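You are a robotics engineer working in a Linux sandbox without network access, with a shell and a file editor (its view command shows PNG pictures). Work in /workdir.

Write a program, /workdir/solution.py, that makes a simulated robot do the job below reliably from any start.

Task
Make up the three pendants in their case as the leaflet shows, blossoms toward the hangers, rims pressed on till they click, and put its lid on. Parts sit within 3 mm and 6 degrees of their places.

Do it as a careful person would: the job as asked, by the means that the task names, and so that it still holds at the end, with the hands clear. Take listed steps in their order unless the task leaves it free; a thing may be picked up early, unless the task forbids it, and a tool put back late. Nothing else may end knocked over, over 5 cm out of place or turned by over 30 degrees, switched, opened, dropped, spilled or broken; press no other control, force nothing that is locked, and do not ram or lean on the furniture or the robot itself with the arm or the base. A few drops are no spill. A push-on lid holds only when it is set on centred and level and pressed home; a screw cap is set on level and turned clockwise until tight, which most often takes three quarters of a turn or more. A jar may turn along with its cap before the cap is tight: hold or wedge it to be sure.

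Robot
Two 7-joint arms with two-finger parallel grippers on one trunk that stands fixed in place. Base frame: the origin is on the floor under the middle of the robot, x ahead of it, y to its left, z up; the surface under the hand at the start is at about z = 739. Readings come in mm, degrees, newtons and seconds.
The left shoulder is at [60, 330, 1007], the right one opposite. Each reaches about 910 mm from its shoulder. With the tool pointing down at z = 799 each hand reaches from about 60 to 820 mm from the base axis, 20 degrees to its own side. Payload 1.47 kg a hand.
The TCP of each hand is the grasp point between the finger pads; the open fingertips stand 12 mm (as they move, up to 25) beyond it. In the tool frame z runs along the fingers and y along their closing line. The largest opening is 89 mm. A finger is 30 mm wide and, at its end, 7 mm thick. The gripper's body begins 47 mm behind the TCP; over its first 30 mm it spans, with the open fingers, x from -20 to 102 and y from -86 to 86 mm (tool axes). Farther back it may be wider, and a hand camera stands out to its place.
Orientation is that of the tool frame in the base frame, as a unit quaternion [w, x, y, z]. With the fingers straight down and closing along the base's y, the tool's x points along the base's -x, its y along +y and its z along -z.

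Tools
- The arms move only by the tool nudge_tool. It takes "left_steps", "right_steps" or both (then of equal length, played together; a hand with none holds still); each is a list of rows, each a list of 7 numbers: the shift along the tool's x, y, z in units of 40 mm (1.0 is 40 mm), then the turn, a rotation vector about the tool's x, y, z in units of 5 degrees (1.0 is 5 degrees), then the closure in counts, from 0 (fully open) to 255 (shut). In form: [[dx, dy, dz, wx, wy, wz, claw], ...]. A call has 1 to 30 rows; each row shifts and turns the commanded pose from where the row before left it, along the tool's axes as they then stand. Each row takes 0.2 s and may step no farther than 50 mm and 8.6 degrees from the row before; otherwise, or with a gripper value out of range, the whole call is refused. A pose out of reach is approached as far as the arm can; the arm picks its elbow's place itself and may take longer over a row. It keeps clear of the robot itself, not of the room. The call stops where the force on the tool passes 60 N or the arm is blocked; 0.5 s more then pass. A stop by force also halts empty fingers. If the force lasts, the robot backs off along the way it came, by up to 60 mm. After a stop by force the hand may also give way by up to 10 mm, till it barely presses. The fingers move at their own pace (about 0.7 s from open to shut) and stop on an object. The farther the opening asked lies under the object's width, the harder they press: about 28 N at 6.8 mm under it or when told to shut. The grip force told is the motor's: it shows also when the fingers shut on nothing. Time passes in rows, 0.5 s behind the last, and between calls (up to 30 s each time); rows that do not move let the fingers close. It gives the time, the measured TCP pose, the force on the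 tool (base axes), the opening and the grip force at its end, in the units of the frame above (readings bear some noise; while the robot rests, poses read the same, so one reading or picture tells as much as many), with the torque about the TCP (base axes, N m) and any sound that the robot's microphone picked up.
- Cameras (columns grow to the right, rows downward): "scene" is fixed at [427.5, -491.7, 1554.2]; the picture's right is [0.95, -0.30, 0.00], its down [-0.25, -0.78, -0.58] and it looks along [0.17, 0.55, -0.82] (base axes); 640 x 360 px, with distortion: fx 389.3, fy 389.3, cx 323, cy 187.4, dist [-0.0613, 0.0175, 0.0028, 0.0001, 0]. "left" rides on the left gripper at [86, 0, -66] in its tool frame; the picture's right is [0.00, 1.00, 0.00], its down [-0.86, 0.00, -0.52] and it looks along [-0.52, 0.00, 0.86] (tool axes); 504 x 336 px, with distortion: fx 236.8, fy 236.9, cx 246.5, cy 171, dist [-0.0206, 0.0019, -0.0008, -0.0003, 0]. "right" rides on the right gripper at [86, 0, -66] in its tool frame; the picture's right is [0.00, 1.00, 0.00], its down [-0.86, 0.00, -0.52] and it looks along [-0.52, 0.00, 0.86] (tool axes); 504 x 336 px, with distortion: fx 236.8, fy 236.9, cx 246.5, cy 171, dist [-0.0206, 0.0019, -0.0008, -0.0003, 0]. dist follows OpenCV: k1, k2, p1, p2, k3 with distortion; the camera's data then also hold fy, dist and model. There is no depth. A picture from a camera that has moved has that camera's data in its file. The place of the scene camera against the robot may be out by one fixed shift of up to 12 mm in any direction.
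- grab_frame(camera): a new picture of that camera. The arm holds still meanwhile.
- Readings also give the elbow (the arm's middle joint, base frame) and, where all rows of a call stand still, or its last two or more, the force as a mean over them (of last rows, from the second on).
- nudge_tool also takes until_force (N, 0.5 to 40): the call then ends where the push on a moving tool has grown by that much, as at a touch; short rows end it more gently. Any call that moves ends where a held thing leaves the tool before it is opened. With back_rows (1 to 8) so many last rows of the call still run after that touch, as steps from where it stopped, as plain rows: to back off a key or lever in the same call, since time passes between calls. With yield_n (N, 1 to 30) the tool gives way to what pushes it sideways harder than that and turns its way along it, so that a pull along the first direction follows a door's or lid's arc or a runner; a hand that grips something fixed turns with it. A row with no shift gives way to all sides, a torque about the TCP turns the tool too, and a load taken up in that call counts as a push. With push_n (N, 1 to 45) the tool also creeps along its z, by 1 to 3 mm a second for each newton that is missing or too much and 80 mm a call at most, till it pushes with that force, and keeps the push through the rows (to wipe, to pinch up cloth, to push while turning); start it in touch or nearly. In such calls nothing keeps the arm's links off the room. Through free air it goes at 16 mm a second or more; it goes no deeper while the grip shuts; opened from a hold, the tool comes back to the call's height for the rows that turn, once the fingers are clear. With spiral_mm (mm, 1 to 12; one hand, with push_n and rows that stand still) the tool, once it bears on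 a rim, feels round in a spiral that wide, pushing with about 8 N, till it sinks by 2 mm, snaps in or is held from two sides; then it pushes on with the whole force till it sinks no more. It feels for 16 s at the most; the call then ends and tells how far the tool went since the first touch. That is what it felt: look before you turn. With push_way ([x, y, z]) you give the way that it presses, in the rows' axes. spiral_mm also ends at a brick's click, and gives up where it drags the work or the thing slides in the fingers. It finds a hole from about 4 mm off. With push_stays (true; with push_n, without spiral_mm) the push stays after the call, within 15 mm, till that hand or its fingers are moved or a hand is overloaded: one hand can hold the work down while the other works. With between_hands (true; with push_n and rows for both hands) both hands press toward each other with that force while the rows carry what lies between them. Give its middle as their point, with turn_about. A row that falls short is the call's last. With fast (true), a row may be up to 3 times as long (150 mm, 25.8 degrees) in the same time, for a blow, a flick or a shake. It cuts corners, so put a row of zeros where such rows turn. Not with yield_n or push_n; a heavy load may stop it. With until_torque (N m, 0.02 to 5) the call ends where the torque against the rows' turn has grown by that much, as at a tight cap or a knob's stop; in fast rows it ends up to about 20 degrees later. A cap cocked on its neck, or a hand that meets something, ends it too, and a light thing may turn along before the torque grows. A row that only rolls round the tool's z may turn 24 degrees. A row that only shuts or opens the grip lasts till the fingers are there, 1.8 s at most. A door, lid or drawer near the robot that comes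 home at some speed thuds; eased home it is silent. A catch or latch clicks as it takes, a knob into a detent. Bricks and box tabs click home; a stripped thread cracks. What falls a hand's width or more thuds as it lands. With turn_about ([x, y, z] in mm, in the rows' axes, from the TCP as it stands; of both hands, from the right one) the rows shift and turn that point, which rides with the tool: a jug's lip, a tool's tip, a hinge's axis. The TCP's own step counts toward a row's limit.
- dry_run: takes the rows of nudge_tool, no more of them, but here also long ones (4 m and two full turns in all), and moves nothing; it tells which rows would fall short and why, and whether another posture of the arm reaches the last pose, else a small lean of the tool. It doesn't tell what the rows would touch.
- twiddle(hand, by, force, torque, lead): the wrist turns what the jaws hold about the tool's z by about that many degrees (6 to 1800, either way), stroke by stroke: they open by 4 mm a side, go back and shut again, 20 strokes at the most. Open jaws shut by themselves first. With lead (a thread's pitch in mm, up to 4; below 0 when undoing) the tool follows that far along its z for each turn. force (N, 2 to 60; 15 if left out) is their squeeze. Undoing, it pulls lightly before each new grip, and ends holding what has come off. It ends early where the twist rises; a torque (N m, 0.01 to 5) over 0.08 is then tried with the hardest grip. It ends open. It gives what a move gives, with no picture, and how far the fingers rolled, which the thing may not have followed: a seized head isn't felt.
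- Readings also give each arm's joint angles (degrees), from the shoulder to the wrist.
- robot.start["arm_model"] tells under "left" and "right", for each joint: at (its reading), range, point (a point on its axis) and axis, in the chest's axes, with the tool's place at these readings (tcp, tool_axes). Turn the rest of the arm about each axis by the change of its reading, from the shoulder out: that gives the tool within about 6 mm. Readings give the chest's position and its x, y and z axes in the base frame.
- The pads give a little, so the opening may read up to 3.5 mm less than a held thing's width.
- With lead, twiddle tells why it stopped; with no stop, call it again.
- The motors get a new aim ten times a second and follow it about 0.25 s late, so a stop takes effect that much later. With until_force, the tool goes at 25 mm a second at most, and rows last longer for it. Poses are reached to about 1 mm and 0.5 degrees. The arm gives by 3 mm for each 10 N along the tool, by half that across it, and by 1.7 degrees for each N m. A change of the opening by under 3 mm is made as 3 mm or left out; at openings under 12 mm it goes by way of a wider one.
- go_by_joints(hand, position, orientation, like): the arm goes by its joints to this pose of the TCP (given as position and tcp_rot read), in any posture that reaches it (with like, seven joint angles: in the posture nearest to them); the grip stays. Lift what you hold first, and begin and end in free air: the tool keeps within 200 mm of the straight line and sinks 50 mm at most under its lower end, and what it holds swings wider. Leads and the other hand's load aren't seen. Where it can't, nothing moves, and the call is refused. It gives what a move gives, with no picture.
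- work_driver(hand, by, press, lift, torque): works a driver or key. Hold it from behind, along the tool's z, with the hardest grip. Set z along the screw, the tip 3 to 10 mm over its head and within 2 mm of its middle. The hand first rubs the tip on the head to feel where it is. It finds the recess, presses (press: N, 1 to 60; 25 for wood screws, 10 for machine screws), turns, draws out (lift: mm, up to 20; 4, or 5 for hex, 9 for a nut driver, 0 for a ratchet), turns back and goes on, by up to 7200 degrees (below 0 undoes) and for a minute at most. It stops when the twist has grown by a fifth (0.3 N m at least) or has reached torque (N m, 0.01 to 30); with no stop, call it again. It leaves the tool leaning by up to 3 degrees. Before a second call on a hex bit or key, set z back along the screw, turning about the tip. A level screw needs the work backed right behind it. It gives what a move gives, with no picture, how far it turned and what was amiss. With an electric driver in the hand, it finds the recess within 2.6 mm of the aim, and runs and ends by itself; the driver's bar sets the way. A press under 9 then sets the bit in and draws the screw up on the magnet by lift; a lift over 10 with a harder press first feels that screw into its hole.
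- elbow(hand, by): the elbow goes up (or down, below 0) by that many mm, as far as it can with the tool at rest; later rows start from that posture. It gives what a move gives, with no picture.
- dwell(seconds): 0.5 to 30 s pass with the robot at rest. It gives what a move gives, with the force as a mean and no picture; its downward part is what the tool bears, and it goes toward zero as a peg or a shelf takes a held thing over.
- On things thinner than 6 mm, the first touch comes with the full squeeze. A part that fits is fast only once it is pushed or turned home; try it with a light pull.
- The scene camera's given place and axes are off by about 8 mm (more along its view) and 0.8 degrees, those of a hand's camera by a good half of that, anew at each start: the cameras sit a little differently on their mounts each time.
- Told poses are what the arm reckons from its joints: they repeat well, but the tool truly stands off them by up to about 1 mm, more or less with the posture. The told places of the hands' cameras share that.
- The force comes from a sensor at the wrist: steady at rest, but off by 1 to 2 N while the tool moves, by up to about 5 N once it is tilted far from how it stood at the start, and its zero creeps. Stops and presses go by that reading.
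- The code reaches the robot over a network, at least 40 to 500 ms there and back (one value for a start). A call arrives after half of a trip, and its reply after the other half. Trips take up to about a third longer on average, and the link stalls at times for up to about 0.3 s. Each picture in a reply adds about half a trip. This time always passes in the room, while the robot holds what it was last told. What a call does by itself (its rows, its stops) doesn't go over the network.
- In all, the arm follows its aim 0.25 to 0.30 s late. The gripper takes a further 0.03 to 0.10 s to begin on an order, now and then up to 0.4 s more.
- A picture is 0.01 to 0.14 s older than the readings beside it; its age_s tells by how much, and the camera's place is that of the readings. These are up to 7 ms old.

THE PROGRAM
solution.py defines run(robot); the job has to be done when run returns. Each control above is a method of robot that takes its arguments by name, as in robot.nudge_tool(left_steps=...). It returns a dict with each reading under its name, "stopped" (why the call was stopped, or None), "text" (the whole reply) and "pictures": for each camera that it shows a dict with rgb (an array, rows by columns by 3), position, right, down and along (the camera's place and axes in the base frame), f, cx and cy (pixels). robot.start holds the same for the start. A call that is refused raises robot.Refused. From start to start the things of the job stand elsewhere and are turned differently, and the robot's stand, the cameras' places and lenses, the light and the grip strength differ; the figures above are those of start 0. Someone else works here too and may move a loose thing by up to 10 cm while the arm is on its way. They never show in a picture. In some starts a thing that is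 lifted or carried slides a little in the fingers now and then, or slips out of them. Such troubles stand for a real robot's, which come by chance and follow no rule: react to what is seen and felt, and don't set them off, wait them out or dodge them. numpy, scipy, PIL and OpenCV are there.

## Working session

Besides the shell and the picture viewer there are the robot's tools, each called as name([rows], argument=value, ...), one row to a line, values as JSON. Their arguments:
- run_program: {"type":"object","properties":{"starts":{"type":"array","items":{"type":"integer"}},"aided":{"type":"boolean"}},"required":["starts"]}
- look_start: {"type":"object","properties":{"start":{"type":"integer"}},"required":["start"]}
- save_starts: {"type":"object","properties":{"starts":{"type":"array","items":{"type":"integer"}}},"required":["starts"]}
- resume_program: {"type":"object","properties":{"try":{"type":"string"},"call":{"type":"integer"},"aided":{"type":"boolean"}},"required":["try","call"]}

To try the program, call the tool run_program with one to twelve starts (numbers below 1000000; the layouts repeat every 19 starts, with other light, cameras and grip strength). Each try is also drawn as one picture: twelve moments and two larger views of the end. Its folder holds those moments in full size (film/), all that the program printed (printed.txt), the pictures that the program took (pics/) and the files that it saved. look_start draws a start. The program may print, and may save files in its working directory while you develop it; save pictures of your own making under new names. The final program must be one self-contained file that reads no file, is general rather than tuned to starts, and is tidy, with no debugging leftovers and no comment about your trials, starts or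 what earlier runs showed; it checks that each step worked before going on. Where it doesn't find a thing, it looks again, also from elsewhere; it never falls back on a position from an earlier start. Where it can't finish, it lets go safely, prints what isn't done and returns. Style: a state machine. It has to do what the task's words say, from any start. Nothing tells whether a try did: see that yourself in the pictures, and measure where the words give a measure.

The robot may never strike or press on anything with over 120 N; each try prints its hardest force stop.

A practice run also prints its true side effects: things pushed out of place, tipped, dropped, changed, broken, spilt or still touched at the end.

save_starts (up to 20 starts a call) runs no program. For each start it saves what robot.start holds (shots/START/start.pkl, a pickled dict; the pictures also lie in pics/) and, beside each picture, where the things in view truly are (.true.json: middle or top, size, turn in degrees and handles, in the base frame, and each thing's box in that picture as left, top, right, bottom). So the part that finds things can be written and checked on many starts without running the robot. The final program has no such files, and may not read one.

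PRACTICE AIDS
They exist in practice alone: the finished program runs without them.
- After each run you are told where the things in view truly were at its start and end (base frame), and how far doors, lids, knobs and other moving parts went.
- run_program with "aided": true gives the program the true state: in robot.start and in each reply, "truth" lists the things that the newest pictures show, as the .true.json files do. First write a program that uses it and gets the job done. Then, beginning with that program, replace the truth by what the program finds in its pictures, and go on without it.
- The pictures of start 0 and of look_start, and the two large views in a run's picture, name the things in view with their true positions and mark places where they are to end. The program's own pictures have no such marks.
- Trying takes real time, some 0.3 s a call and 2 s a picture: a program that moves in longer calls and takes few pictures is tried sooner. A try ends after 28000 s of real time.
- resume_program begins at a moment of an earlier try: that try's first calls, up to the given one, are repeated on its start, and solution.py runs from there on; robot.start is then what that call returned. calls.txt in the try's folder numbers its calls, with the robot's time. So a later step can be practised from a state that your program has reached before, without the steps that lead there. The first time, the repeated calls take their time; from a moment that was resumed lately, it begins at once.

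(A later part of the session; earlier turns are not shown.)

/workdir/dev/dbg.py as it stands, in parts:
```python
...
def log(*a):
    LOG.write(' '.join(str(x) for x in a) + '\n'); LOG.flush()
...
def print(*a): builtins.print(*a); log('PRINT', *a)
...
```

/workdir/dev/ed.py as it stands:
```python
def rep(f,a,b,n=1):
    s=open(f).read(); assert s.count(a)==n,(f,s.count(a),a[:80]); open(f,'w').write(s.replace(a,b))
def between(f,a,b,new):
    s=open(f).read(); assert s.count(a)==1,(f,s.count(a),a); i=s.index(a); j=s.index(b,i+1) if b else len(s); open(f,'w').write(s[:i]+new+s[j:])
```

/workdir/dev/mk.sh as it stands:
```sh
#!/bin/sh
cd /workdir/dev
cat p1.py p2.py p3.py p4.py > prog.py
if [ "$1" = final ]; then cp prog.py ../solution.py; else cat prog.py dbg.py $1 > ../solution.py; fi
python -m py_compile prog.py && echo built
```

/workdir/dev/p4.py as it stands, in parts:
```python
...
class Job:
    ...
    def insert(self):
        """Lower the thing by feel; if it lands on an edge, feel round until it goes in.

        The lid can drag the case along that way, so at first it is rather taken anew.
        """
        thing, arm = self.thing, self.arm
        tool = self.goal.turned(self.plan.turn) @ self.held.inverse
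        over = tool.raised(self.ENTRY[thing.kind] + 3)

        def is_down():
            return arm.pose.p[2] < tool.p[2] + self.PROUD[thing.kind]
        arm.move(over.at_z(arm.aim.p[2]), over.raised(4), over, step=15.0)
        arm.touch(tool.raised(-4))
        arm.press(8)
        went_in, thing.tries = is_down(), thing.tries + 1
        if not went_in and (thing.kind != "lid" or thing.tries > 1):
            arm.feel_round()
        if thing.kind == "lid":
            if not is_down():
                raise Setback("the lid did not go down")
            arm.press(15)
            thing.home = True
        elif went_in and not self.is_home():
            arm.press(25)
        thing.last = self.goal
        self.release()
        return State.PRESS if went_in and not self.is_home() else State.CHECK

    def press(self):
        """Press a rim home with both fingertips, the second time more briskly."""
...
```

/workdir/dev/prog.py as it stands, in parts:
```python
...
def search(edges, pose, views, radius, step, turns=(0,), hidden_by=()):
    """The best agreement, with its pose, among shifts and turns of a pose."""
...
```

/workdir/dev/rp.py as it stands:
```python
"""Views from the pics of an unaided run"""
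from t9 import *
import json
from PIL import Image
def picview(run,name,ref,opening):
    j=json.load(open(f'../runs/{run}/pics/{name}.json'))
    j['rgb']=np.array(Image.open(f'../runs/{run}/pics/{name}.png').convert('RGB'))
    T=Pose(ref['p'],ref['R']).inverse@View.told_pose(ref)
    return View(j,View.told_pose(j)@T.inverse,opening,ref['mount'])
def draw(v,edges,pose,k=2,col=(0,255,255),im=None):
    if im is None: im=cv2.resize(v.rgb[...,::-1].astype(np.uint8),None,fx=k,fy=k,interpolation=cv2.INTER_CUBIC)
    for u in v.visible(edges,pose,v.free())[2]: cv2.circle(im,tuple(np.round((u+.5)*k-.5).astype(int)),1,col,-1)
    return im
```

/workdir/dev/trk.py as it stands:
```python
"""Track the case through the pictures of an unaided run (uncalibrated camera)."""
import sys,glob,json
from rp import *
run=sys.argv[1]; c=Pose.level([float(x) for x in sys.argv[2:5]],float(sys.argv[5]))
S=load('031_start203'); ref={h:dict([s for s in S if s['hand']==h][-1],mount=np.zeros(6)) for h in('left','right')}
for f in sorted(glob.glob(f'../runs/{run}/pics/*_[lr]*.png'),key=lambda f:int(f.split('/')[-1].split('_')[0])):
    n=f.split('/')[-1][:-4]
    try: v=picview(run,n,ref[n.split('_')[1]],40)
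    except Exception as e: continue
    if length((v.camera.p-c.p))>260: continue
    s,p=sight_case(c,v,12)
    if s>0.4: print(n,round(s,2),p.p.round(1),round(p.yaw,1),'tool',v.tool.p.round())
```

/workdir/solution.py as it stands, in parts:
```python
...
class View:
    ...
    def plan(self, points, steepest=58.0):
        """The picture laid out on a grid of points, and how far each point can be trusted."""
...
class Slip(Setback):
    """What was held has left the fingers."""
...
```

run_program(starts=[400,405,411,412], aided=true)

```text
start 400: the program ran to its end; ended at 642 s after 312 calls; force stops 0; side effects: none; picture: runs/039_start400/film.png
truly, at the start (base frame, mm): pendant case middle [603.0, -6.0, 761.0], turned -88.0 degrees; oval brass setting middle [606.0, 241.0, 752.0], turned 68.0 degrees; oval picture glass middle [454.0, -37.0, 754.0], turned 162.0 degrees; round brass setting middle [549.0, -194.0, 752.0], turned -117.0 degrees; round picture glass middle [435.0, 94.0, 754.0], turned 102.0 degrees; square brass setting middle [777.0, 287.0, 752.0], turned 178.0 degrees; square picture glass middle [491.0, 30.0, 754.0], turned 54.0 degrees; glazed case lid middle [755.0, -53.0, 772.0], turned -86.0 degrees; oval bronze rim middle [681.0, -279.0, 753.0], turned -88.0 degrees; round bronze rim middle [487.0, -340.0, 753.0], turned -28.0 degrees; square bronze rim middle [537.0, 330.0, 753.0], turned -63.0 degrees; purple painted pane middle [569.0, -407.0, 796.0], turned -92.0 degrees; blue painted pane middle [609.0, -409.0, 796.0], turned -92.0 degrees; red painted pane middle [648.0, -410.0, 796.0], turned -92.0 degrees; pane rack middle [628.0, -410.0, 760.0], turned -92.0 degrees; yellow painted pane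 middle [687.0, -412.0, 796.0], turned -92.0 degrees
truly, at the end (base frame, mm): pendant case middle [603.0, -6.0, 761.0], turned -88.0 degrees; oval brass setting middle [602.0, 62.0, 774.0], turned -89.0 degrees; oval picture glass middle [596.0, 62.0, 779.0], turned -89.0 degrees; round brass setting middle [604.0, -7.0, 774.0], turned -88.0 degrees; round picture glass middle [597.0, -8.0, 779.0], turned -88.0 degrees; square brass setting middle [606.0, -74.0, 774.0], turned -88.0 degrees; square picture glass middle [600.0, -74.0, 779.0], turned -88.0 degrees; glazed case lid middle [603.0, -6.0, 788.0], turned -88.0 degrees; oval bronze rim middle [596.0, 62.0, 779.0], turned -90.0 degrees; round bronze rim middle [597.0, -7.0, 779.0], turned -27.0 degrees; square bronze rim middle [600.0, -74.0, 779.0], turned 2.0 degrees; purple painted pane middle [569.0, -407.0, 796.0], turned -92.0 degrees; blue painted pane middle [609.0, -409.0, 796.0], turned -92.0 degrees; red painted pane middle [648.0, -410.0, 796.0], turned -92.0 degrees; pane rack middle [628.0, -410.0, 760.0], turned -92.0 degrees; lantern base middle [627.0, -575.0, 810.0], turned -92.0 degrees
truly, parts that move: brown carton right wall turns from 90 (shut) to 0 (open) degrees: 2 at the start, 2 to 2 on the way, 2 at the end
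pick: the fingers did not close on the oval glass
The pendants are made up and the lid is on.

start 405: the program ran to its end; ended at 632 s after 315 calls; force stops 0; side effects: none; picture: runs/039_start405/film.png
truly, at the start (base frame, mm): pendant case middle [568.0, 23.0, 746.0], turned -89.0 degrees; oval brass setting middle [467.0, 265.0, 738.0], turned 180.0 degrees; oval picture glass middle [557.0, -140.0, 740.0], turned -11.0 degrees; round brass setting middle [473.0, -178.0, 738.0], turned 111.0 degrees; round picture glass middle [549.0, 273.0, 740.0], turned 133.0 degrees; square brass setting middle [748.0, 198.0, 738.0], turned -145.0 degrees; square picture glass middle [669.0, 171.0, 740.0], turned 177.0 degrees; glazed case lid middle [696.0, -14.0, 757.0], turned -86.0 degrees; oval bronze rim middle [688.0, -189.0, 739.0], turned -92.0 degrees; round bronze rim middle [574.0, -232.0, 739.0], turned -148.0 degrees; square bronze rim middle [572.0, 190.0, 739.0], turned -1.0 degrees; purple painted pane middle [558.0, -389.0, 783.0], turned -87.0 degrees; blue painted pane middle [598.0, -387.0, 783.0], turned -87.0 degrees; red painted pane middle [639.0, -385.0, 783.0], turned -87.0 degrees; pane rack middle [619.0, -386.0, 747.0], turned -87.0 degrees; yellow painted pane middle [679.0, -383.0, 783.0], turned -87.0 degrees
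truly, at the end (base frame, mm): pendant case middle [567.0, 22.0, 746.0], turned -89.0 degrees; oval brass setting middle [566.0, 87.0, 759.0], turned -89.0 degrees; oval picture glass middle [560.0, 87.0, 764.0], turned -90.0 degrees; round brass setting middle [568.0, 23.0, 759.0], turned -89.0 degrees; round picture glass middle [561.0, 22.0, 764.0], turned -88.0 degrees; square brass setting middle [569.0, -43.0, 759.0], turned -88.0 degrees; square picture glass middle [563.0, -43.0, 764.0], turned -88.0 degrees; glazed case lid middle [567.0, 22.0, 772.0], turned -89.0 degrees; oval bronze rim middle [560.0, 87.0, 764.0], turned -90.0 degrees; round bronze rim middle [562.0, 22.0, 764.0], turned -117.0 degrees; square bronze rim middle [563.0, -43.0, 764.0], turned 2.0 degrees; purple painted pane middle [558.0, -389.0, 783.0], turned -87.0 degrees; blue painted pane middle [598.0, -387.0, 783.0], turned -87.0 degrees; red tape gun middle [579.0, 530.0, 763.0], turned 8.0 degrees; brown carton right bottom flap middle [452.0, 707.0, 738.0], turned to -0.0 degrees (shut 90.0, open 0.0); brown carton back bottom flap middle [446.0, 737.0, 745.0], turned to 0.0 degrees (shut 90.0, open 0.0)
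truly, parts that move: brown carton right bottom flap turns from 90 (shut) to 0 (open) degrees: -0 at the start, -0 to -0 on the way, -0 at the end; brown carton back bottom flap turns from 90 (shut) to 0 (open) degrees: 0 at the start, 0 to 0 on the way, 0 at the end
aim: something slipped out of the left hand
The pendants are made up and the lid is on.

start 411: the program ran to its end; ended at 530 s after 294 calls; force stops 0; side effects: none; picture: runs/039_start411/film.png
truly, at the start (base frame, mm): pendant case middle [577.0, 4.0, 760.0], turned 98.0 degrees; oval brass setting middle [401.0, -50.0, 751.0], turned 57.0 degrees; oval picture glass middle [369.0, -153.0, 753.0], turned 17.0 degrees; round brass setting middle [480.0, -158.0, 751.0], turned -116.0 degrees; round picture glass middle [732.0, -121.0, 753.0], turned 66.0 degrees; square brass setting middle [673.0, 251.0, 751.0], turned 52.0 degrees; square picture glass middle [605.0, 187.0, 753.0], turned 140.0 degrees; glazed case lid middle [766.0, 153.0, 770.0], turned 81.0 degrees; oval bronze rim middle [629.0, -184.0, 751.0], turned -99.0 degrees; round bronze rim middle [645.0, -257.0, 751.0], turned -84.0 degrees; square bronze rim middle [539.0, 198.0, 751.0], turned -37.0 degrees
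truly, at the end (base frame, mm): pendant case middle [577.0, 4.0, 760.0], turned 98.0 degrees; oval brass setting middle [587.0, -63.0, 772.0], turned 98.0 degrees; oval picture glass middle [592.0, -62.0, 778.0], turned 98.0 degrees; round brass setting middle [576.0, 3.0, 772.0], turned 97.0 degrees; round picture glass middle [582.0, 3.0, 778.0], turned 98.0 degrees; square brass setting middle [566.0, 71.0, 772.0], turned 99.0 degrees; square picture glass middle [573.0, 72.0, 778.0], turned 98.0 degrees; glazed case lid middle [576.0, 4.0, 786.0], turned 98.0 degrees; oval bronze rim middle [593.0, -62.0, 777.0], turned -82.0 degrees; round bronze rim middle [582.0, 4.0, 777.0], turned -46.0 degrees; square bronze rim middle [573.0, 72.0, 777.0], turned 9.0 degrees; purple painted pane middle [516.0, -457.0, 797.0], turned -94.0 degrees; blue painted pane middle [558.0, -460.0, 797.0], turned -94.0 degrees; red painted pane middle [599.0, -463.0, 797.0], turned -94.0 degrees; pane rack middle [579.0, -462.0, 760.0], turned -94.0 degrees; yellow painted pane middle [641.0, -466.0, 797.0], turned -94.0 degrees
truly, parts that move: brown carton right bottom flap turns from 90 (shut) to 0 (open) degrees: -0 at the start, -0 to -0 on the way, -0 at the end
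The pendants are made up and the lid is on.

start 412: the program ran to its end; ended at 593 s after 336 calls; force stops 0; side effects: none; picture: runs/039_start412/film.png
truly, at the start (base frame, mm): pendant case middle [613.0, 33.0, 746.0], turned -87.0 degrees; oval brass setting middle [742.0, 311.0, 737.0], turned -67.0 degrees; oval picture glass middle [617.0, -136.0, 739.0], turned -60.0 degrees; round brass setting middle [488.0, -48.0, 737.0], turned -101.0 degrees; round picture glass middle [445.0, 284.0, 739.0], turned 61.0 degrees; square brass setting middle [644.0, 266.0, 737.0], turned 74.0 degrees; square picture glass middle [532.0, 252.0, 739.0], turned 8.0 degrees; glazed case lid middle [753.0, -35.0, 757.0], turned 106.0 degrees; oval bronze rim middle [755.0, -219.0, 738.0], turned 98.0 degrees; round bronze rim middle [502.0, -192.0, 738.0], turned -92.0 degrees; square bronze rim middle [518.0, 124.0, 738.0], turned -159.0 degrees; purple painted pane middle [582.0, -386.0, 784.0], turned -90.0 degrees; blue painted pane middle [623.0, -386.0, 784.0], turned -90.0 degrees; red painted pane middle [665.0, -386.0, 784.0], turned -90.0 degrees; pane rack middle [644.0, -386.0, 746.0], turned -90.0 degrees; yellow painted pane middle [707.0, -387.0, 784.0], turned -90.0 degrees
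truly, at the end (base frame, mm): pendant case middle [613.0, 33.0, 746.0], turned -87.0 degrees; oval brass setting middle [610.0, 99.0, 758.0], turned -87.0 degrees; oval picture glass middle [604.0, 99.0, 764.0], turned -85.0 degrees; round brass setting middle [614.0, 32.0, 758.0], turned -87.0 degrees; round picture glass middle [607.0, 32.0, 764.0], turned -87.0 degrees; square brass setting middle [617.0, -34.0, 758.0], turned -86.0 degrees; square picture glass middle [611.0, -34.0, 764.0], turned -86.0 degrees; glazed case lid middle [613.0, 33.0, 772.0], turned 93.0 degrees; oval bronze rim middle [604.0, 99.0, 764.0], turned 94.0 degrees; round bronze rim middle [607.0, 32.0, 764.0], turned -88.0 degrees; square bronze rim middle [611.0, -34.0, 764.0], turned -175.0 degrees; purple painted pane middle [582.0, -386.0, 784.0], turned -90.0 degrees; blue painted pane middle [623.0, -386.0, 784.0], turned -90.0 degrees; red painted pane middle [665.0, -386.0, 784.0], turned -90.0 degrees; pane rack middle [644.0, -386.0, 746.0], turned -90.0 degrees; lantern base middle [649.0, -551.0, 795.0], turned -90.0 degrees
truly, parts that move: brown carton right bottom flap turns from 90 (shut) to 0 (open) degrees: -0 at the start, -0 to -0 on the way, -0 at the end
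insert: something slipped out of the left hand
insert: something slipped out of the left hand
check: the square glass does not seem to sit in its place
The pendants are made up and the lid is on.
```

```bash
cd /workdir/dev; cat > silent.py <<'EOF'
import glob,re
for f in sorted(glob.glob('../runs/0[23]*/log.txt')):
    L=open(f).read().split('\n'); st='';pw=None
    for i,l in enumerate(L):
        if l.startswith('=='): st=l
        m=re.search(r' w ([\d.]+) q \[.*?\](.*)',l)
        if m:
            w=float(m.group(1))
            if pw and st.split()[1] in('aim','insert','set_down') and w<pw-4 and 'left the' not in l and 'has left' not in l:
                print(f.split('/')[2],st,pw,w,m.group(2)[:110])
            pw=w
EOF
python3 silent.py | head -30; grep -n "does not seem" -B32 ../runs/039_start412/log.txt | cut -c1-190 | grep -v "fit refind" | head -40
```

```text
543-    ERR held square glass excess -0.3 ([-0.4, -0.0], 1.1, 0.8, 'tilt', 0.1, 0) [0.25, 0.1, 27.07]
544-== aim square glass
545-    222 404.8 nu l 18  [608.9, 12.1, 813.7] F [0.4, 0.2, 0.3]  w 32.0 q [10, 45, 27, 83, -22, 58, -45]  
546-    shot 73
556-    fit aim 0.54 [611.03, -33.71, 754.92] yaw -85.9 tilt 0.0 moved [-0.02, 0.44, -0.0] 1.2
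557-    ERR held square glass excess -0.3 ([-0.2, -0.3], 0.8, 0.2, 'tilt', 0.8, 0) [0.33, 0.04, 26.91]
558-    goal [611.03, -33.71, 758.41] tool [611.03, -32.99, 785.31]
559-== insert square glass
560-    224 407.3 nu l 8  [610.5, -32.5, 793.8] F [0.0, 0.1, 0.4]  w 32.0 q [16, 51, 26, 75, -23, 58, -41]  
561-    225 410.1 nu l 12 {'until_force': 4.0} [611.5, -33.2, 787.6] F [0.1, 0.0, 1.1] ('T', [-0.03, 0.04, 0.0]) w 32.0 q [16, 52, 26, 75, -23, 58, -41] stopped in row 11 (left hand): the fo
562-    226 411.6 nu l 9 {'until_force': 8} [610.8, -32.8, 787.4] F [-0.1, 0.3, 1.9] ('T', [0.0, 0.04, -0.01]) w 32.0 q [16, 52, 26, 75, -23, 58, -41] stopped in row 5 (left hand): the force
563-    227 412.8 nu l 2  [610.8, -32.8, 787.3] F [0.2, -0.1, 0.5]  w 40.4 q [16, 52, 26, 75, -23, 58, -41]  
564-    228 414.2 nu l 4  [610.9, -33.3, 811.5] F [0.3, 0.1, 0.3]  w 40.4 q [16, 50, 27, 74, -22, 60, -42]  
565-== check square glass
566-    229 415.7 nu l 4  [640.8, 1.0, 815.0] F [0.3, 0.1, 0.5]  w 66.4 q [13, 51, 26, 71, -22, 62, -46]  
567-    shot 74
568-    231 417.2 nu l 4  [577.0, -2.7, 815.4] F [0.2, 0.0, 0.6]  w 66.4 q [11, 40, 28, 90, -21, 54, -41]  
569-    shot 75
573-    fit check 0.64 [610.69, -34.34, 760.0] yaw -86.4 tilt 12.7 moved [-0.22, 0.87, 2.16] 0.7
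574:PRINT check: the square glass does not seem to sit in its place
```

```bash
cd /workdir/dev; python3 - <<'EOF'
from ed import rep
rep('p4.py','''        arm.press(8)
        went_in, thing.tries''','''        arm.press(8)
        if arm.opening < self.plan.width - 6:
            raise Slip(f"the {thing} is no longer in the fingers")
        went_in, thing.tries''')
EOF
./mk.sh final; cp ../solution.py final_v4.py; diff final_v3.py ../solution.py; awk 'length>110' ../solution.py; python3 -c "import ast;ast.parse(open('../solution.py').read())"; md5sum ../solution.py
```

```text
built
1748a1749,1750
>         if arm.opening < self.plan.width - 6:
>             raise Slip(f"the {thing} is no longer in the fingers")
8ae787f7f00c42a3955ed70c3769b7c0  ../solution.py
```

run_program(starts=[70001,70002,70003,70004,70005,70006,70007])

```text
start 70001: the program ran to its end; ended at 547 s after 317 calls; force stops 0; side effects: none; picture: runs/040_start70001/film.png
truly, at the start (base frame, mm): pendant case middle [625.0, 47.0, 748.0], turned -91.0 degrees; oval brass setting middle [838.0, 302.0, 739.0], turned 36.0 degrees; oval picture glass middle [511.0, 35.0, 741.0], turned -82.0 degrees; round brass setting middle [401.0, -80.0, 739.0], turned -62.0 degrees; round picture glass middle [519.0, 118.0, 741.0], turned 10.0 degrees; square brass setting middle [671.0, 390.0, 739.0], turned -27.0 degrees; square picture glass middle [486.0, 231.0, 741.0], turned -130.0 degrees; glazed case lid middle [770.0, -5.0, 759.0], turned -95.0 degrees; oval bronze rim middle [704.0, -234.0, 740.0], turned -139.0 degrees; round bronze rim middle [492.0, -98.0, 740.0], turned 77.0 degrees; square bronze rim middle [732.0, 204.0, 740.0], turned 53.0 degrees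; purple painted pane middle [545.0, -343.0, 786.0], turned -97.0 degrees; blue painted pane middle [587.0, -347.0, 786.0], turned -97.0 degrees; red painted pane middle [628.0, -352.0, 786.0], turned -97.0 degrees; pane rack middle [607.0, -350.0, 748.0], turned -97.0 degrees; yellow painted pane middle [670.0, -357.0, 786.0], turned -97.0 degrees
truly, at the end (base frame, mm): pendant case middle [625.0, 47.0, 748.0], turned -91.0 degrees; oval brass setting middle [627.0, 115.0, 760.0], turned -91.0 degrees; oval picture glass middle [621.0, 115.0, 766.0], turned -90.0 degrees; round brass setting middle [625.0, 46.0, 760.0], turned -91.0 degrees; round picture glass middle [619.0, 47.0, 766.0], turned -90.0 degrees; square brass setting middle [625.0, -21.0, 760.0], turned -90.0 degrees; square picture glass middle [619.0, -21.0, 766.0], turned -90.0 degrees; glazed case lid middle [626.0, 47.0, 774.0], turned -91.0 degrees; oval bronze rim middle [621.0, 115.0, 766.0], turned -92.0 degrees; round bronze rim middle [619.0, 47.0, 766.0], turned 76.0 degrees; square bronze rim middle [618.0, -21.0, 766.0], turned 90.0 degrees; purple painted pane middle [545.0, -343.0, 786.0], turned -97.0 degrees; blue painted pane middle [587.0, -347.0, 786.0], turned -97.0 degrees; lantern base middle [593.0, -514.0, 796.0], turned -97.0 degrees; grooved post middle [588.0, -655.0, 790.0], turned -97.0 degrees; red painted pane middle [628.0, -352.0, 786.0], turned -97.0 degrees
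truly, parts that move: brown carton back wall turns from 90 (shut) to 0 (open) degrees: 178 at the start, 178 to 178 on the way, 178 at the end; brown carton back top flap turns from 90 (shut) to 0 (open) degrees: 0 at the start, 0 to 0 on the way, 0 at the end; brown carton right wall turns from 90 (shut) to 0 (open) degrees: 2 at the start, 2 to 2 on the way, 2 at the end; brown carton right bottom flap turns from 90 (shut) to 0 (open) degrees: -0 at the start, -0 to -0 on the way, -0 at the end
The pendants are made up and the lid is on.

start 70002: the program ran to its end; ended at 538 s after 310 calls; force stops 0; side effects: none; picture: runs/040_start70002/film.png
truly, at the start (base frame, mm): pendant case middle [568.0, 23.0, 746.0], turned -89.0 degrees; oval brass setting middle [467.0, 266.0, 738.0], turned 180.0 degrees; oval picture glass middle [557.0, -140.0, 740.0], turned -11.0 degrees; round brass setting middle [473.0, -178.0, 738.0], turned 111.0 degrees; round picture glass middle [549.0, 273.0, 740.0], turned 133.0 degrees; square brass setting middle [748.0, 198.0, 738.0], turned -145.0 degrees; square picture glass middle [669.0, 171.0, 740.0], turned 177.0 degrees; glazed case lid middle [696.0, -14.0, 757.0], turned -86.0 degrees; oval bronze rim middle [688.0, -189.0, 739.0], turned -92.0 degrees; round bronze rim middle [574.0, -232.0, 739.0], turned -148.0 degrees; square bronze rim middle [572.0, 190.0, 739.0], turned -1.0 degrees; purple painted pane middle [558.0, -389.0, 783.0], turned -87.0 degrees; blue painted pane middle [598.0, -387.0, 783.0], turned -87.0 degrees; red tape gun middle [579.0, 531.0, 763.0], turned 8.0 degrees; red painted pane middle [639.0, -385.0, 783.0], turned -87.0 degrees; pane rack middle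 [619.0, -386.0, 747.0], turned -87.0 degrees
truly, at the end (base frame, mm): pendant case middle [568.0, 23.0, 746.0], turned -89.0 degrees; oval brass setting middle [567.0, 88.0, 759.0], turned -89.0 degrees; oval picture glass middle [562.0, 88.0, 764.0], turned -89.0 degrees; round brass setting middle [569.0, 22.0, 759.0], turned -89.0 degrees; round picture glass middle [563.0, 21.0, 764.0], turned -90.0 degrees; square brass setting middle [569.0, -42.0, 759.0], turned -89.0 degrees; square picture glass middle [563.0, -42.0, 764.0], turned -89.0 degrees; glazed case lid middle [569.0, 23.0, 772.0], turned -89.0 degrees; oval bronze rim middle [561.0, 88.0, 764.0], turned -89.0 degrees; round bronze rim middle [562.0, 22.0, 764.0], turned -117.0 degrees; square bronze rim middle [563.0, -42.0, 764.0], turned 1.0 degrees; purple painted pane middle [558.0, -389.0, 783.0], turned -87.0 degrees; blue painted pane middle [598.0, -387.0, 783.0], turned -87.0 degrees; red tape gun middle [579.0, 531.0, 763.0], turned 8.0 degrees; brown carton right bottom flap middle [452.0, 708.0, 738.0], turned to -0.0 degrees (shut 90.0, open 0.0); brown carton back bottom flap middle [446.0, 737.0, 745.0], turned to 0.0 degrees (shut 90.0, open 0.0)
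truly, parts that move: brown carton right bottom flap turns from 90 (shut) to 0 (open) degrees: -0 at the start, -0 to -0 on the way, -0 at the end; brown carton back bottom flap turns from 90 (shut) to 0 (open) degrees: 0 at the start, 0 to 0 on the way, 0 at the end
check: the oval glass does not seem to sit in its place
pick: the fingers did not close on the square rim
The pendants are made up and the lid is on.

start 70003: the program ran to its end; ended at 614 s after 317 calls; force stops 0; side effects: none; picture: runs/040_start70003/film.png
truly, at the start (base frame, mm): pendant case middle [577.0, 13.0, 749.0], turned -90.0 degrees; oval brass setting middle [410.0, 63.0, 741.0], turned 9.0 degrees; oval picture glass middle [592.0, -129.0, 742.0], turned -89.0 degrees; round brass setting middle [491.0, -324.0, 741.0], turned 125.0 degrees; round picture glass middle [468.0, -22.0, 742.0], turned -107.0 degrees; square brass setting middle [703.0, 190.0, 741.0], turned -169.0 degrees; square picture glass middle [607.0, 162.0, 742.0], turned 176.0 degrees; glazed case lid middle [720.0, 4.0, 760.0], turned -76.0 degrees; oval bronze rim middle [624.0, -249.0, 741.0], turned 46.0 degrees; round bronze rim middle [797.0, -215.0, 741.0], turned -50.0 degrees; square bronze rim middle [614.0, 251.0, 741.0], turned 73.0 degrees; purple painted pane middle [626.0, -424.0, 784.0], turned -85.0 degrees; blue painted pane middle [665.0, -421.0, 784.0], turned -85.0 degrees; red painted pane middle [704.0, -417.0, 784.0], turned -85.0 degrees; pane rack middle [685.0, -419.0, 749.0], turned -85.0 degrees; yellow painted pane middle [743.0, -414.0, 784.0], turned -85.0 degrees
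truly, at the end (base frame, mm): pendant case middle [577.0, 13.0, 749.0], turned -89.0 degrees; oval brass setting middle [577.0, 78.0, 761.0], turned -89.0 degrees; oval picture glass middle [571.0, 78.0, 767.0], turned -89.0 degrees; round brass setting middle [578.0, 14.0, 761.0], turned -91.0 degrees; round picture glass middle [571.0, 14.0, 767.0], turned -91.0 degrees; square brass setting middle [578.0, -53.0, 761.0], turned -89.0 degrees; square picture glass middle [572.0, -52.0, 767.0], turned -89.0 degrees; glazed case lid middle [577.0, 13.0, 775.0], turned -89.0 degrees; oval bronze rim middle [571.0, 78.0, 766.0], turned 91.0 degrees; round bronze rim middle [572.0, 14.0, 766.0], turned -23.0 degrees; square bronze rim middle [572.0, -53.0, 766.0], turned 91.0 degrees; purple painted pane middle [626.0, -424.0, 784.0], turned -85.0 degrees; red tape gun middle [613.0, 495.0, 766.0], turned 10.0 degrees; blue painted pane middle [665.0, -421.0, 784.0], turned -85.0 degrees; red painted pane middle [704.0, -417.0, 784.0], turned -85.0 degrees; pane rack middle [685.0, -419.0, 749.0], turned -85.0 degrees
truly, parts that move: brown carton right bottom flap turns from 90 (shut) to 0 (open) degrees: -0 at the start, -0 to -0 on the way, -0 at the end; brown carton back bottom flap turns from 90 (shut) to 0 (open) degrees: 0 at the start, 0 to 0 on the way, 0 at the end; brown carton right wall turns from 90 (shut) to 0 (open) degrees: 2 at the start, 2 to 2 on the way, 2 at the end; brown carton right top flap turns from 90 (shut) to 0 (open) degrees: -0 at the start, -0 to -0 on the way, -0 at the end
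insert: something slipped out of the right hand
The pendants are made up and the lid is on.

start 70004: the program ran to its end; ended at 642 s after 358 calls; force stops 0; side effects: none; picture: runs/040_start70004/film.png
truly, at the start (base frame, mm): pendant case middle [656.0, -80.0, 754.0], turned -75.0 degrees; oval brass setting middle [759.0, 262.0, 745.0], turned -88.0 degrees; oval picture glass middle [500.0, -268.0, 747.0], turned -12.0 degrees; round brass setting middle [770.0, -245.0, 745.0], turned -103.0 degrees; round picture glass middle [490.0, 224.0, 747.0], turned 61.0 degrees; square brass setting middle [761.0, 134.0, 745.0], turned 9.0 degrees; square picture glass middle [693.0, 140.0, 747.0], turned 165.0 degrees; glazed case lid middle [817.0, -82.0, 764.0], turned -98.0 degrees; oval bronze rim middle [534.0, 14.0, 746.0], turned 70.0 degrees; round bronze rim middle [535.0, -194.0, 746.0], turned 57.0 degrees; square bronze rim middle [558.0, 130.0, 746.0], turned -143.0 degrees
truly, at the end (base frame, mm): pendant case middle [656.0, -80.0, 754.0], turned -75.0 degrees; oval brass setting middle [639.0, -16.0, 766.0], turned -75.0 degrees; oval picture glass middle [633.0, -17.0, 771.0], turned -75.0 degrees; round brass setting middle [656.0, -79.0, 766.0], turned -76.0 degrees; round picture glass middle [650.0, -80.0, 771.0], turned -75.0 degrees; square brass setting middle [674.0, -143.0, 766.0], turned -74.0 degrees; square picture glass middle [668.0, -145.0, 771.0], turned -74.0 degrees; glazed case lid middle [656.0, -80.0, 779.0], turned -75.0 degrees; oval bronze rim middle [633.0, -17.0, 771.0], turned 104.0 degrees; round bronze rim middle [650.0, -80.0, 771.0], turned 72.0 degrees; square bronze rim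 middle [668.0, -145.0, 771.0], turned -164.0 degrees; brown carton right bottom flap middle [527.0, 624.0, 746.0], turned to -0.0 degrees (shut 90.0, open 0.0); brown carton back bottom flap middle [520.0, 654.0, 752.0], turned to 0.0 degrees (shut 90.0, open 0.0); purple painted pane middle [673.0, -467.0, 792.0], turned -85.0 degrees; brown carton right wall middle [611.0, 631.0, 746.0], turned to 2.0 degrees (shut 90.0, open 0.0); brown carton back wall middle [609.0, 661.0, 752.0], turned to 178.0 degrees (shut 90.0, open 0.0)
truly, parts that move: brown carton right bottom flap turns from 90 (shut) to 0 (open) degrees: -0 at the start, -0 to -0 on the way, -0 at the end; brown carton back bottom flap turns from 90 (shut) to 0 (open) degrees: 0 at the start, 0 to 0 on the way, 0 at the end; brown carton right wall turns from 90 (shut) to 0 (open) degrees: 2 at the start, 2 to 2 on the way, 2 at the end; brown carton back wall turns from 90 (shut) to 0 (open) degrees: 178 at the start, 178 to 178 on the way, 178 at the end; brown carton right top flap turns from 90 (shut) to 0 (open) degrees: -0 at the start, -0 to -0 on the way, -0 at the end; brown carton back top flap turns from 90 (shut) to 0 (open) degrees: 0 at the start, 0 to 0 on the way, 0 at the end
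pick: the fingers did not close on the oval glass
The pendants are made up and the lid is on.

start 70005: the program ran to its end; ended at 741 s after 370 calls; force stops 0; side effects: none; picture: runs/040_start70005/film.png
truly, at the start (base frame, mm): pendant case middle [623.0, 34.0, 746.0], turned 84.0 degrees; oval brass setting middle [508.0, 140.0, 737.0], turned -70.0 degrees; oval picture glass middle [491.0, -43.0, 739.0], turned -95.0 degrees; round brass setting middle [722.0, -206.0, 737.0], turned -65.0 degrees; round picture glass middle [552.0, -139.0, 739.0], turned 111.0 degrees; square brass setting middle [526.0, -222.0, 737.0], turned -148.0 degrees; square picture glass middle [483.0, 227.0, 739.0], turned 21.0 degrees; glazed case lid middle [755.0, 7.0, 757.0], turned -89.0 degrees; oval bronze rim middle [444.0, -216.0, 738.0], turned -24.0 degrees; round bronze rim middle [495.0, -378.0, 738.0], turned -76.0 degrees; square bronze rim middle [641.0, 242.0, 738.0], turned 137.0 degrees; purple painted pane middle [553.0, -498.0, 781.0], turned -94.0 degrees; blue painted pane middle [592.0, -500.0, 781.0], turned -94.0 degrees
truly, at the end (base frame, mm): pendant case middle [638.0, 28.0, 746.0], turned 84.0 degrees; oval brass setting middle [631.0, -40.0, 759.0], turned 85.0 degrees; oval picture glass middle [638.0, -41.0, 764.0], turned 85.0 degrees; round brass setting middle [638.0, 27.0, 759.0], turned 85.0 degrees; round picture glass middle [644.0, 27.0, 764.0], turned 86.0 degrees; square brass setting middle [644.0, 96.0, 759.0], turned 83.0 degrees; square picture glass middle [649.0, 95.0, 764.0], turned 83.0 degrees; glazed case lid middle [638.0, 28.0, 773.0], turned -96.0 degrees; oval bronze rim middle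 [637.0, -41.0, 764.0], turned -95.0 degrees; round bronze rim middle [644.0, 27.0, 764.0], turned -50.0 degrees; square bronze rim middle [650.0, 95.0, 764.0], turned 174.0 degrees; purple painted pane middle [553.0, -498.0, 781.0], turned -94.0 degrees; blue painted pane middle [592.0, -500.0, 781.0], turned -94.0 degrees; red painted pane middle [631.0, -503.0, 781.0], turned -94.0 degrees; pane rack middle [612.0, -501.0, 745.0], turned -94.0 degrees; yellow painted pane middle [670.0, -505.0, 781.0], turned -94.0 degrees
truly, parts that move: brown carton right bottom flap turns from 90 (shut) to 0 (open) degrees: -0 at the start, -0 to -0 on the way, -0 at the end; brown carton back bottom flap turns from 90 (shut) to 0 (open) degrees: 0 at the start, 0 to 0 on the way, 0 at the end; brown carton right wall turns from 90 (shut) to 0 (open) degrees: 2 at the start, 2 to 2 on the way, 2 at the end; brown carton back wall turns from 90 (shut) to 0 (open) degrees: 178 at the start, 178 to 178 on the way, 178 at the end; brown carton right top flap turns from 90 (shut) to 0 (open) degrees: -0 at the start, -0 to -0 on the way, -0 at the end
check: the round setting does not seem to sit in its place
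pick: something slipped out of the right hand
pick: something slipped out of the left hand
check: the oval glass does not seem to sit in its place
The pendants are made up and the lid is on.

start 70006: the program ran to its end; ended at 759 s after 404 calls; force stops 0; side effects: none; picture: runs/040_start70006/film.png
truly, at the start (base frame, mm): pendant case middle [554.0, -8.0, 754.0], turned -18.0 degrees; oval brass setting middle [789.0, 223.0, 746.0], turned -116.0 degrees; oval picture glass middle [592.0, -198.0, 748.0], turned 62.0 degrees; round brass setting middle [439.0, -202.0, 746.0], turned 141.0 degrees; round picture glass middle [544.0, 259.0, 748.0], turned 110.0 degrees; square brass setting middle [409.0, 122.0, 746.0], turned 2.0 degrees; square picture glass middle [671.0, 284.0, 748.0], turned 115.0 degrees; glazed case lid middle [796.0, 4.0, 765.0], turned 100.0 degrees; oval bronze rim middle [748.0, -221.0, 747.0], turned 143.0 degrees; round bronze rim middle [638.0, -292.0, 747.0], turned -150.0 degrees; square bronze rim middle [688.0, 175.0, 747.0], turned -85.0 degrees; purple painted pane middle [628.0, -423.0, 792.0], turned -85.0 degrees; blue painted pane middle [670.0, -420.0, 792.0], turned -85.0 degrees
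truly, at the end (base frame, mm): pendant case middle [554.0, -8.0, 754.0], turned -18.0 degrees; oval brass setting middle [492.0, 13.0, 767.0], turned -18.0 degrees; oval picture glass middle [490.0, 8.0, 772.0], turned -18.0 degrees; round brass setting middle [554.0, -7.0, 767.0], turned -18.0 degrees; round picture glass middle [552.0, -13.0, 772.0], turned -18.0 degrees; square brass setting middle [615.0, -28.0, 767.0], turned -18.0 degrees; square picture glass middle [613.0, -34.0, 772.0], turned -18.0 degrees; glazed case lid middle [554.0, -8.0, 780.0], turned 162.0 degrees; oval bronze rim middle [490.0, 8.0, 772.0], turned 162.0 degrees; round bronze rim middle [552.0, -13.0, 772.0], turned -168.0 degrees; square bronze rim middle [614.0, -34.0, 772.0], turned -108.0 degrees; brown carton back bottom flap middle [472.0, 697.0, 753.0], turned to 0.0 degrees (shut 90.0, open 0.0); purple painted pane middle [628.0, -423.0, 792.0], turned -85.0 degrees; red tape gun middle [613.0, 496.0, 771.0], turned 10.0 degrees; blue painted pane middle [670.0, -420.0, 792.0], turned -85.0 degrees; brown carton back wall middle [561.0, 705.0, 753.0], turned to 178.0 degrees (shut 90.0, open 0.0)
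truly, parts that move: brown carton right bottom flap turns from 90 (shut) to 0 (open) degrees: -0 at the start, -0 to -0 on the way, -0 at the end; brown carton back bottom flap turns from 90 (shut) to 0 (open) degrees: 0 at the start, 0 to 0 on the way, 0 at the end; brown carton right wall turns from 90 (shut) to 0 (open) degrees: 2 at the start, 2 to 2 on the way, 2 at the end; brown carton right top flap turns from 90 (shut) to 0 (open) degrees: -0 at the start, -0 to -0 on the way, -0 at the end; brown carton back wall turns from 90 (shut) to 0 (open) degrees: 178 at the start, 178 to 178 on the way, 178 at the end
aim: something slipped out of the left hand
pick: something slipped out of the left hand
aim: something slipped out of the right hand
pick: something slipped out of the left hand
aim: something slipped out of the left hand
The pendants are made up and the lid is on.

start 70007: the program ran to its end; ended at 545 s after 304 calls; force stops 0; side effects: none; picture: runs/040_start70007/film.png
truly, at the start (base frame, mm): pendant case middle [499.0, 64.0, 759.0], turned 5.0 degrees; oval brass setting middle [530.0, 315.0, 750.0], turned -127.0 degrees; oval picture glass middle [574.0, -108.0, 752.0], turned -161.0 degrees; round brass setting middle [486.0, -107.0, 750.0], turned 26.0 degrees; round picture glass middle [440.0, 208.0, 752.0], turned 98.0 degrees; square brass setting middle [726.0, 154.0, 750.0], turned 176.0 degrees; square picture glass middle [580.0, 242.0, 752.0], turned 27.0 degrees; glazed case lid middle [733.0, -13.0, 770.0], turned -85.0 degrees; oval bronze rim middle [624.0, -226.0, 751.0], turned 176.0 degrees; round bronze rim middle [752.0, -214.0, 751.0], turned -102.0 degrees; square bronze rim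 middle [660.0, 332.0, 751.0], turned 159.0 degrees; purple painted pane middle [529.0, -400.0, 794.0], turned -92.0 degrees
truly, at the end (base frame, mm): pendant case middle [500.0, 64.0, 759.0], turned 4.0 degrees; oval brass setting middle [432.0, 60.0, 772.0], turned 5.0 degrees; oval picture glass middle [432.0, 54.0, 777.0], turned 4.0 degrees; round brass setting middle [500.0, 65.0, 772.0], turned 4.0 degrees; round picture glass middle [500.0, 59.0, 777.0], turned 4.0 degrees; square brass setting middle [568.0, 71.0, 772.0], turned 7.0 degrees; square picture glass middle [568.0, 65.0, 777.0], turned 7.0 degrees; glazed case lid middle [500.0, 65.0, 785.0], turned 5.0 degrees; oval bronze rim middle [433.0, 53.0, 777.0], turned -176.0 degrees; round bronze rim middle [501.0, 58.0, 777.0], turned -129.0 degrees; square bronze rim middle [568.0, 64.0, 777.0], turned -83.0 degrees; pane rack middle [589.0, -402.0, 758.0], turned -92.0 degrees; red tape gun middle [625.0, 514.0, 775.0], turned 3.0 degrees
truly, parts that move: brown carton back wall turns from 90 (shut) to 0 (open) degrees: 178 at the start, 178 to 178 on the way, 178 at the end
The pendants are made up and the lid is on.
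```

```bash
cd /workdir/dev; python3 trk.py 040_start70005 630 31 733 84 | awk '{print $1,$2,$3,$4,$5,$6}' | sed -n '18,70p' | tr '\n' ';'; echo; awk 'NR>1 && $4=="nudge_tool" && $2-p>7.5 {printf "call %s %.1fs; ", $1, $2-p} {p=$2}' ../runs/040_start70005/calls.txt
```

```text
083_left 0.58 [627.5 31.4 741.5] 83.7;085_left 0.62 [620.8 28.7 738.5] 83.6;088_left 0.69 [619.8 27.3 736.7] 83.6;091_left 0.44 [617. 30.6 739.6] 83.3;101_left 0.67 [629.2 35.5 738.7] 83.5;109_left 0.67 [629.2 36.4 738.5] 83.5;111_left 0.57 [629.2 35.2 739. ];126_right 0.69 [618.8 31.8 738.4] 84.2;134_right 0.67 [618.3 31. 738.3] 84.2;136_right 0.65 [618.5 32.3 738.5] 84.2;140_right 0.65 [618.3 33.6 739.2] 84.3;143_right 0.64 [622. 38.1 739.1] 84.3;145_right 0.57 [625.5 36.9 739. ];147_right 0.68 [625.7 31.2 738.9] 84.3;150_right 0.66 [620.3 37.8 738.5] 84.2;162_right 0.63 [618.9 34.9 739.1] 84.3;164_right 0.65 [622. 38.2 739.1] 84.3;166_right 0.59 [626.2 37.1 738.8] 84.3;169_right 0.63 [626.9 32. 739.1] 84.2;174_left 0.62 [621.3 39.7 739. ];186_left 0.6 [640.3 36.9 740. ];188_left 0.65 [645.4 36.1 740. ];190_left 0.43 [646.2 28.7 740.2] 85.5;192_left 0.58 [641.6 26. 739.5] 84.7;221_left 0.6 [647.2 35.9 737.5] 84.2;229_left 0.56 [647.6 36.4 738. ];231_left 0.62 [647.8 35.2 738.5] 84.4;240_left 0.44 [647.1 34.4 734.1] 84.4;262_left 0.65 [647.6 35.7 738.4] 84.4;270_left 0.45 [625.8 26.4 710.1] 84.9;272_left 0.61 [648. 35. 738.6] 84.4;277_right 0.43 [634.8 28.3 736.4] 85.2;286_right 0.6 [644.5 32. 738.9] 85.0;293_right 0.59 [645.3 32.6 738.6] 85.1;295_right 0.52 [644.5 31.2 738.7] 85.6;300_right 0.58 [644.2 27.3 738.1] 85.5;302_right 0.53 [644.9 31.1 739.2] 85.4;304_right 0.64 [640.4 33.9 740.1] 85.3;306_right 0.66 [636.7 29.9 739.1] 85.4;309_right 0.61 [643.1 35.8 737.8] 85.2;312_right 0.5 [644. 34.9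 739.2] 84.8;322_right 0.54 [643.7 35. 738.3] 85.3;331_right 0.6 [639.5 32.7 737.5] 84.9;333_right 0.43 [644. 33.4 745.4] 82.8;340_right 0.62 [639.6 32.6 737.9] 84.9;342_right 0.46 [640.7 31.7 740.1] 84.0;355_left 0.64 [643.6 32.6 738.1] 84.2;363_left 0.5 [647.7 32.4 743.6] 83.7;365_left 0.58 [643.9 32. 738.3] 84.2;378_right 0.56 [640.6 29.4 739. ];387_right 0.55 [641.1 29.8 738.5] 84.8;389_right 0.44 [640.7 28.3 742.3] 85.3;392_right 0.53 [639. 33.2 737.9] 84.9;
call 71 13.2s; call 121 14.0s; call 140 9.7s; call 161 8.9s; call 266 7.6s; call 284 17.3s; 
```

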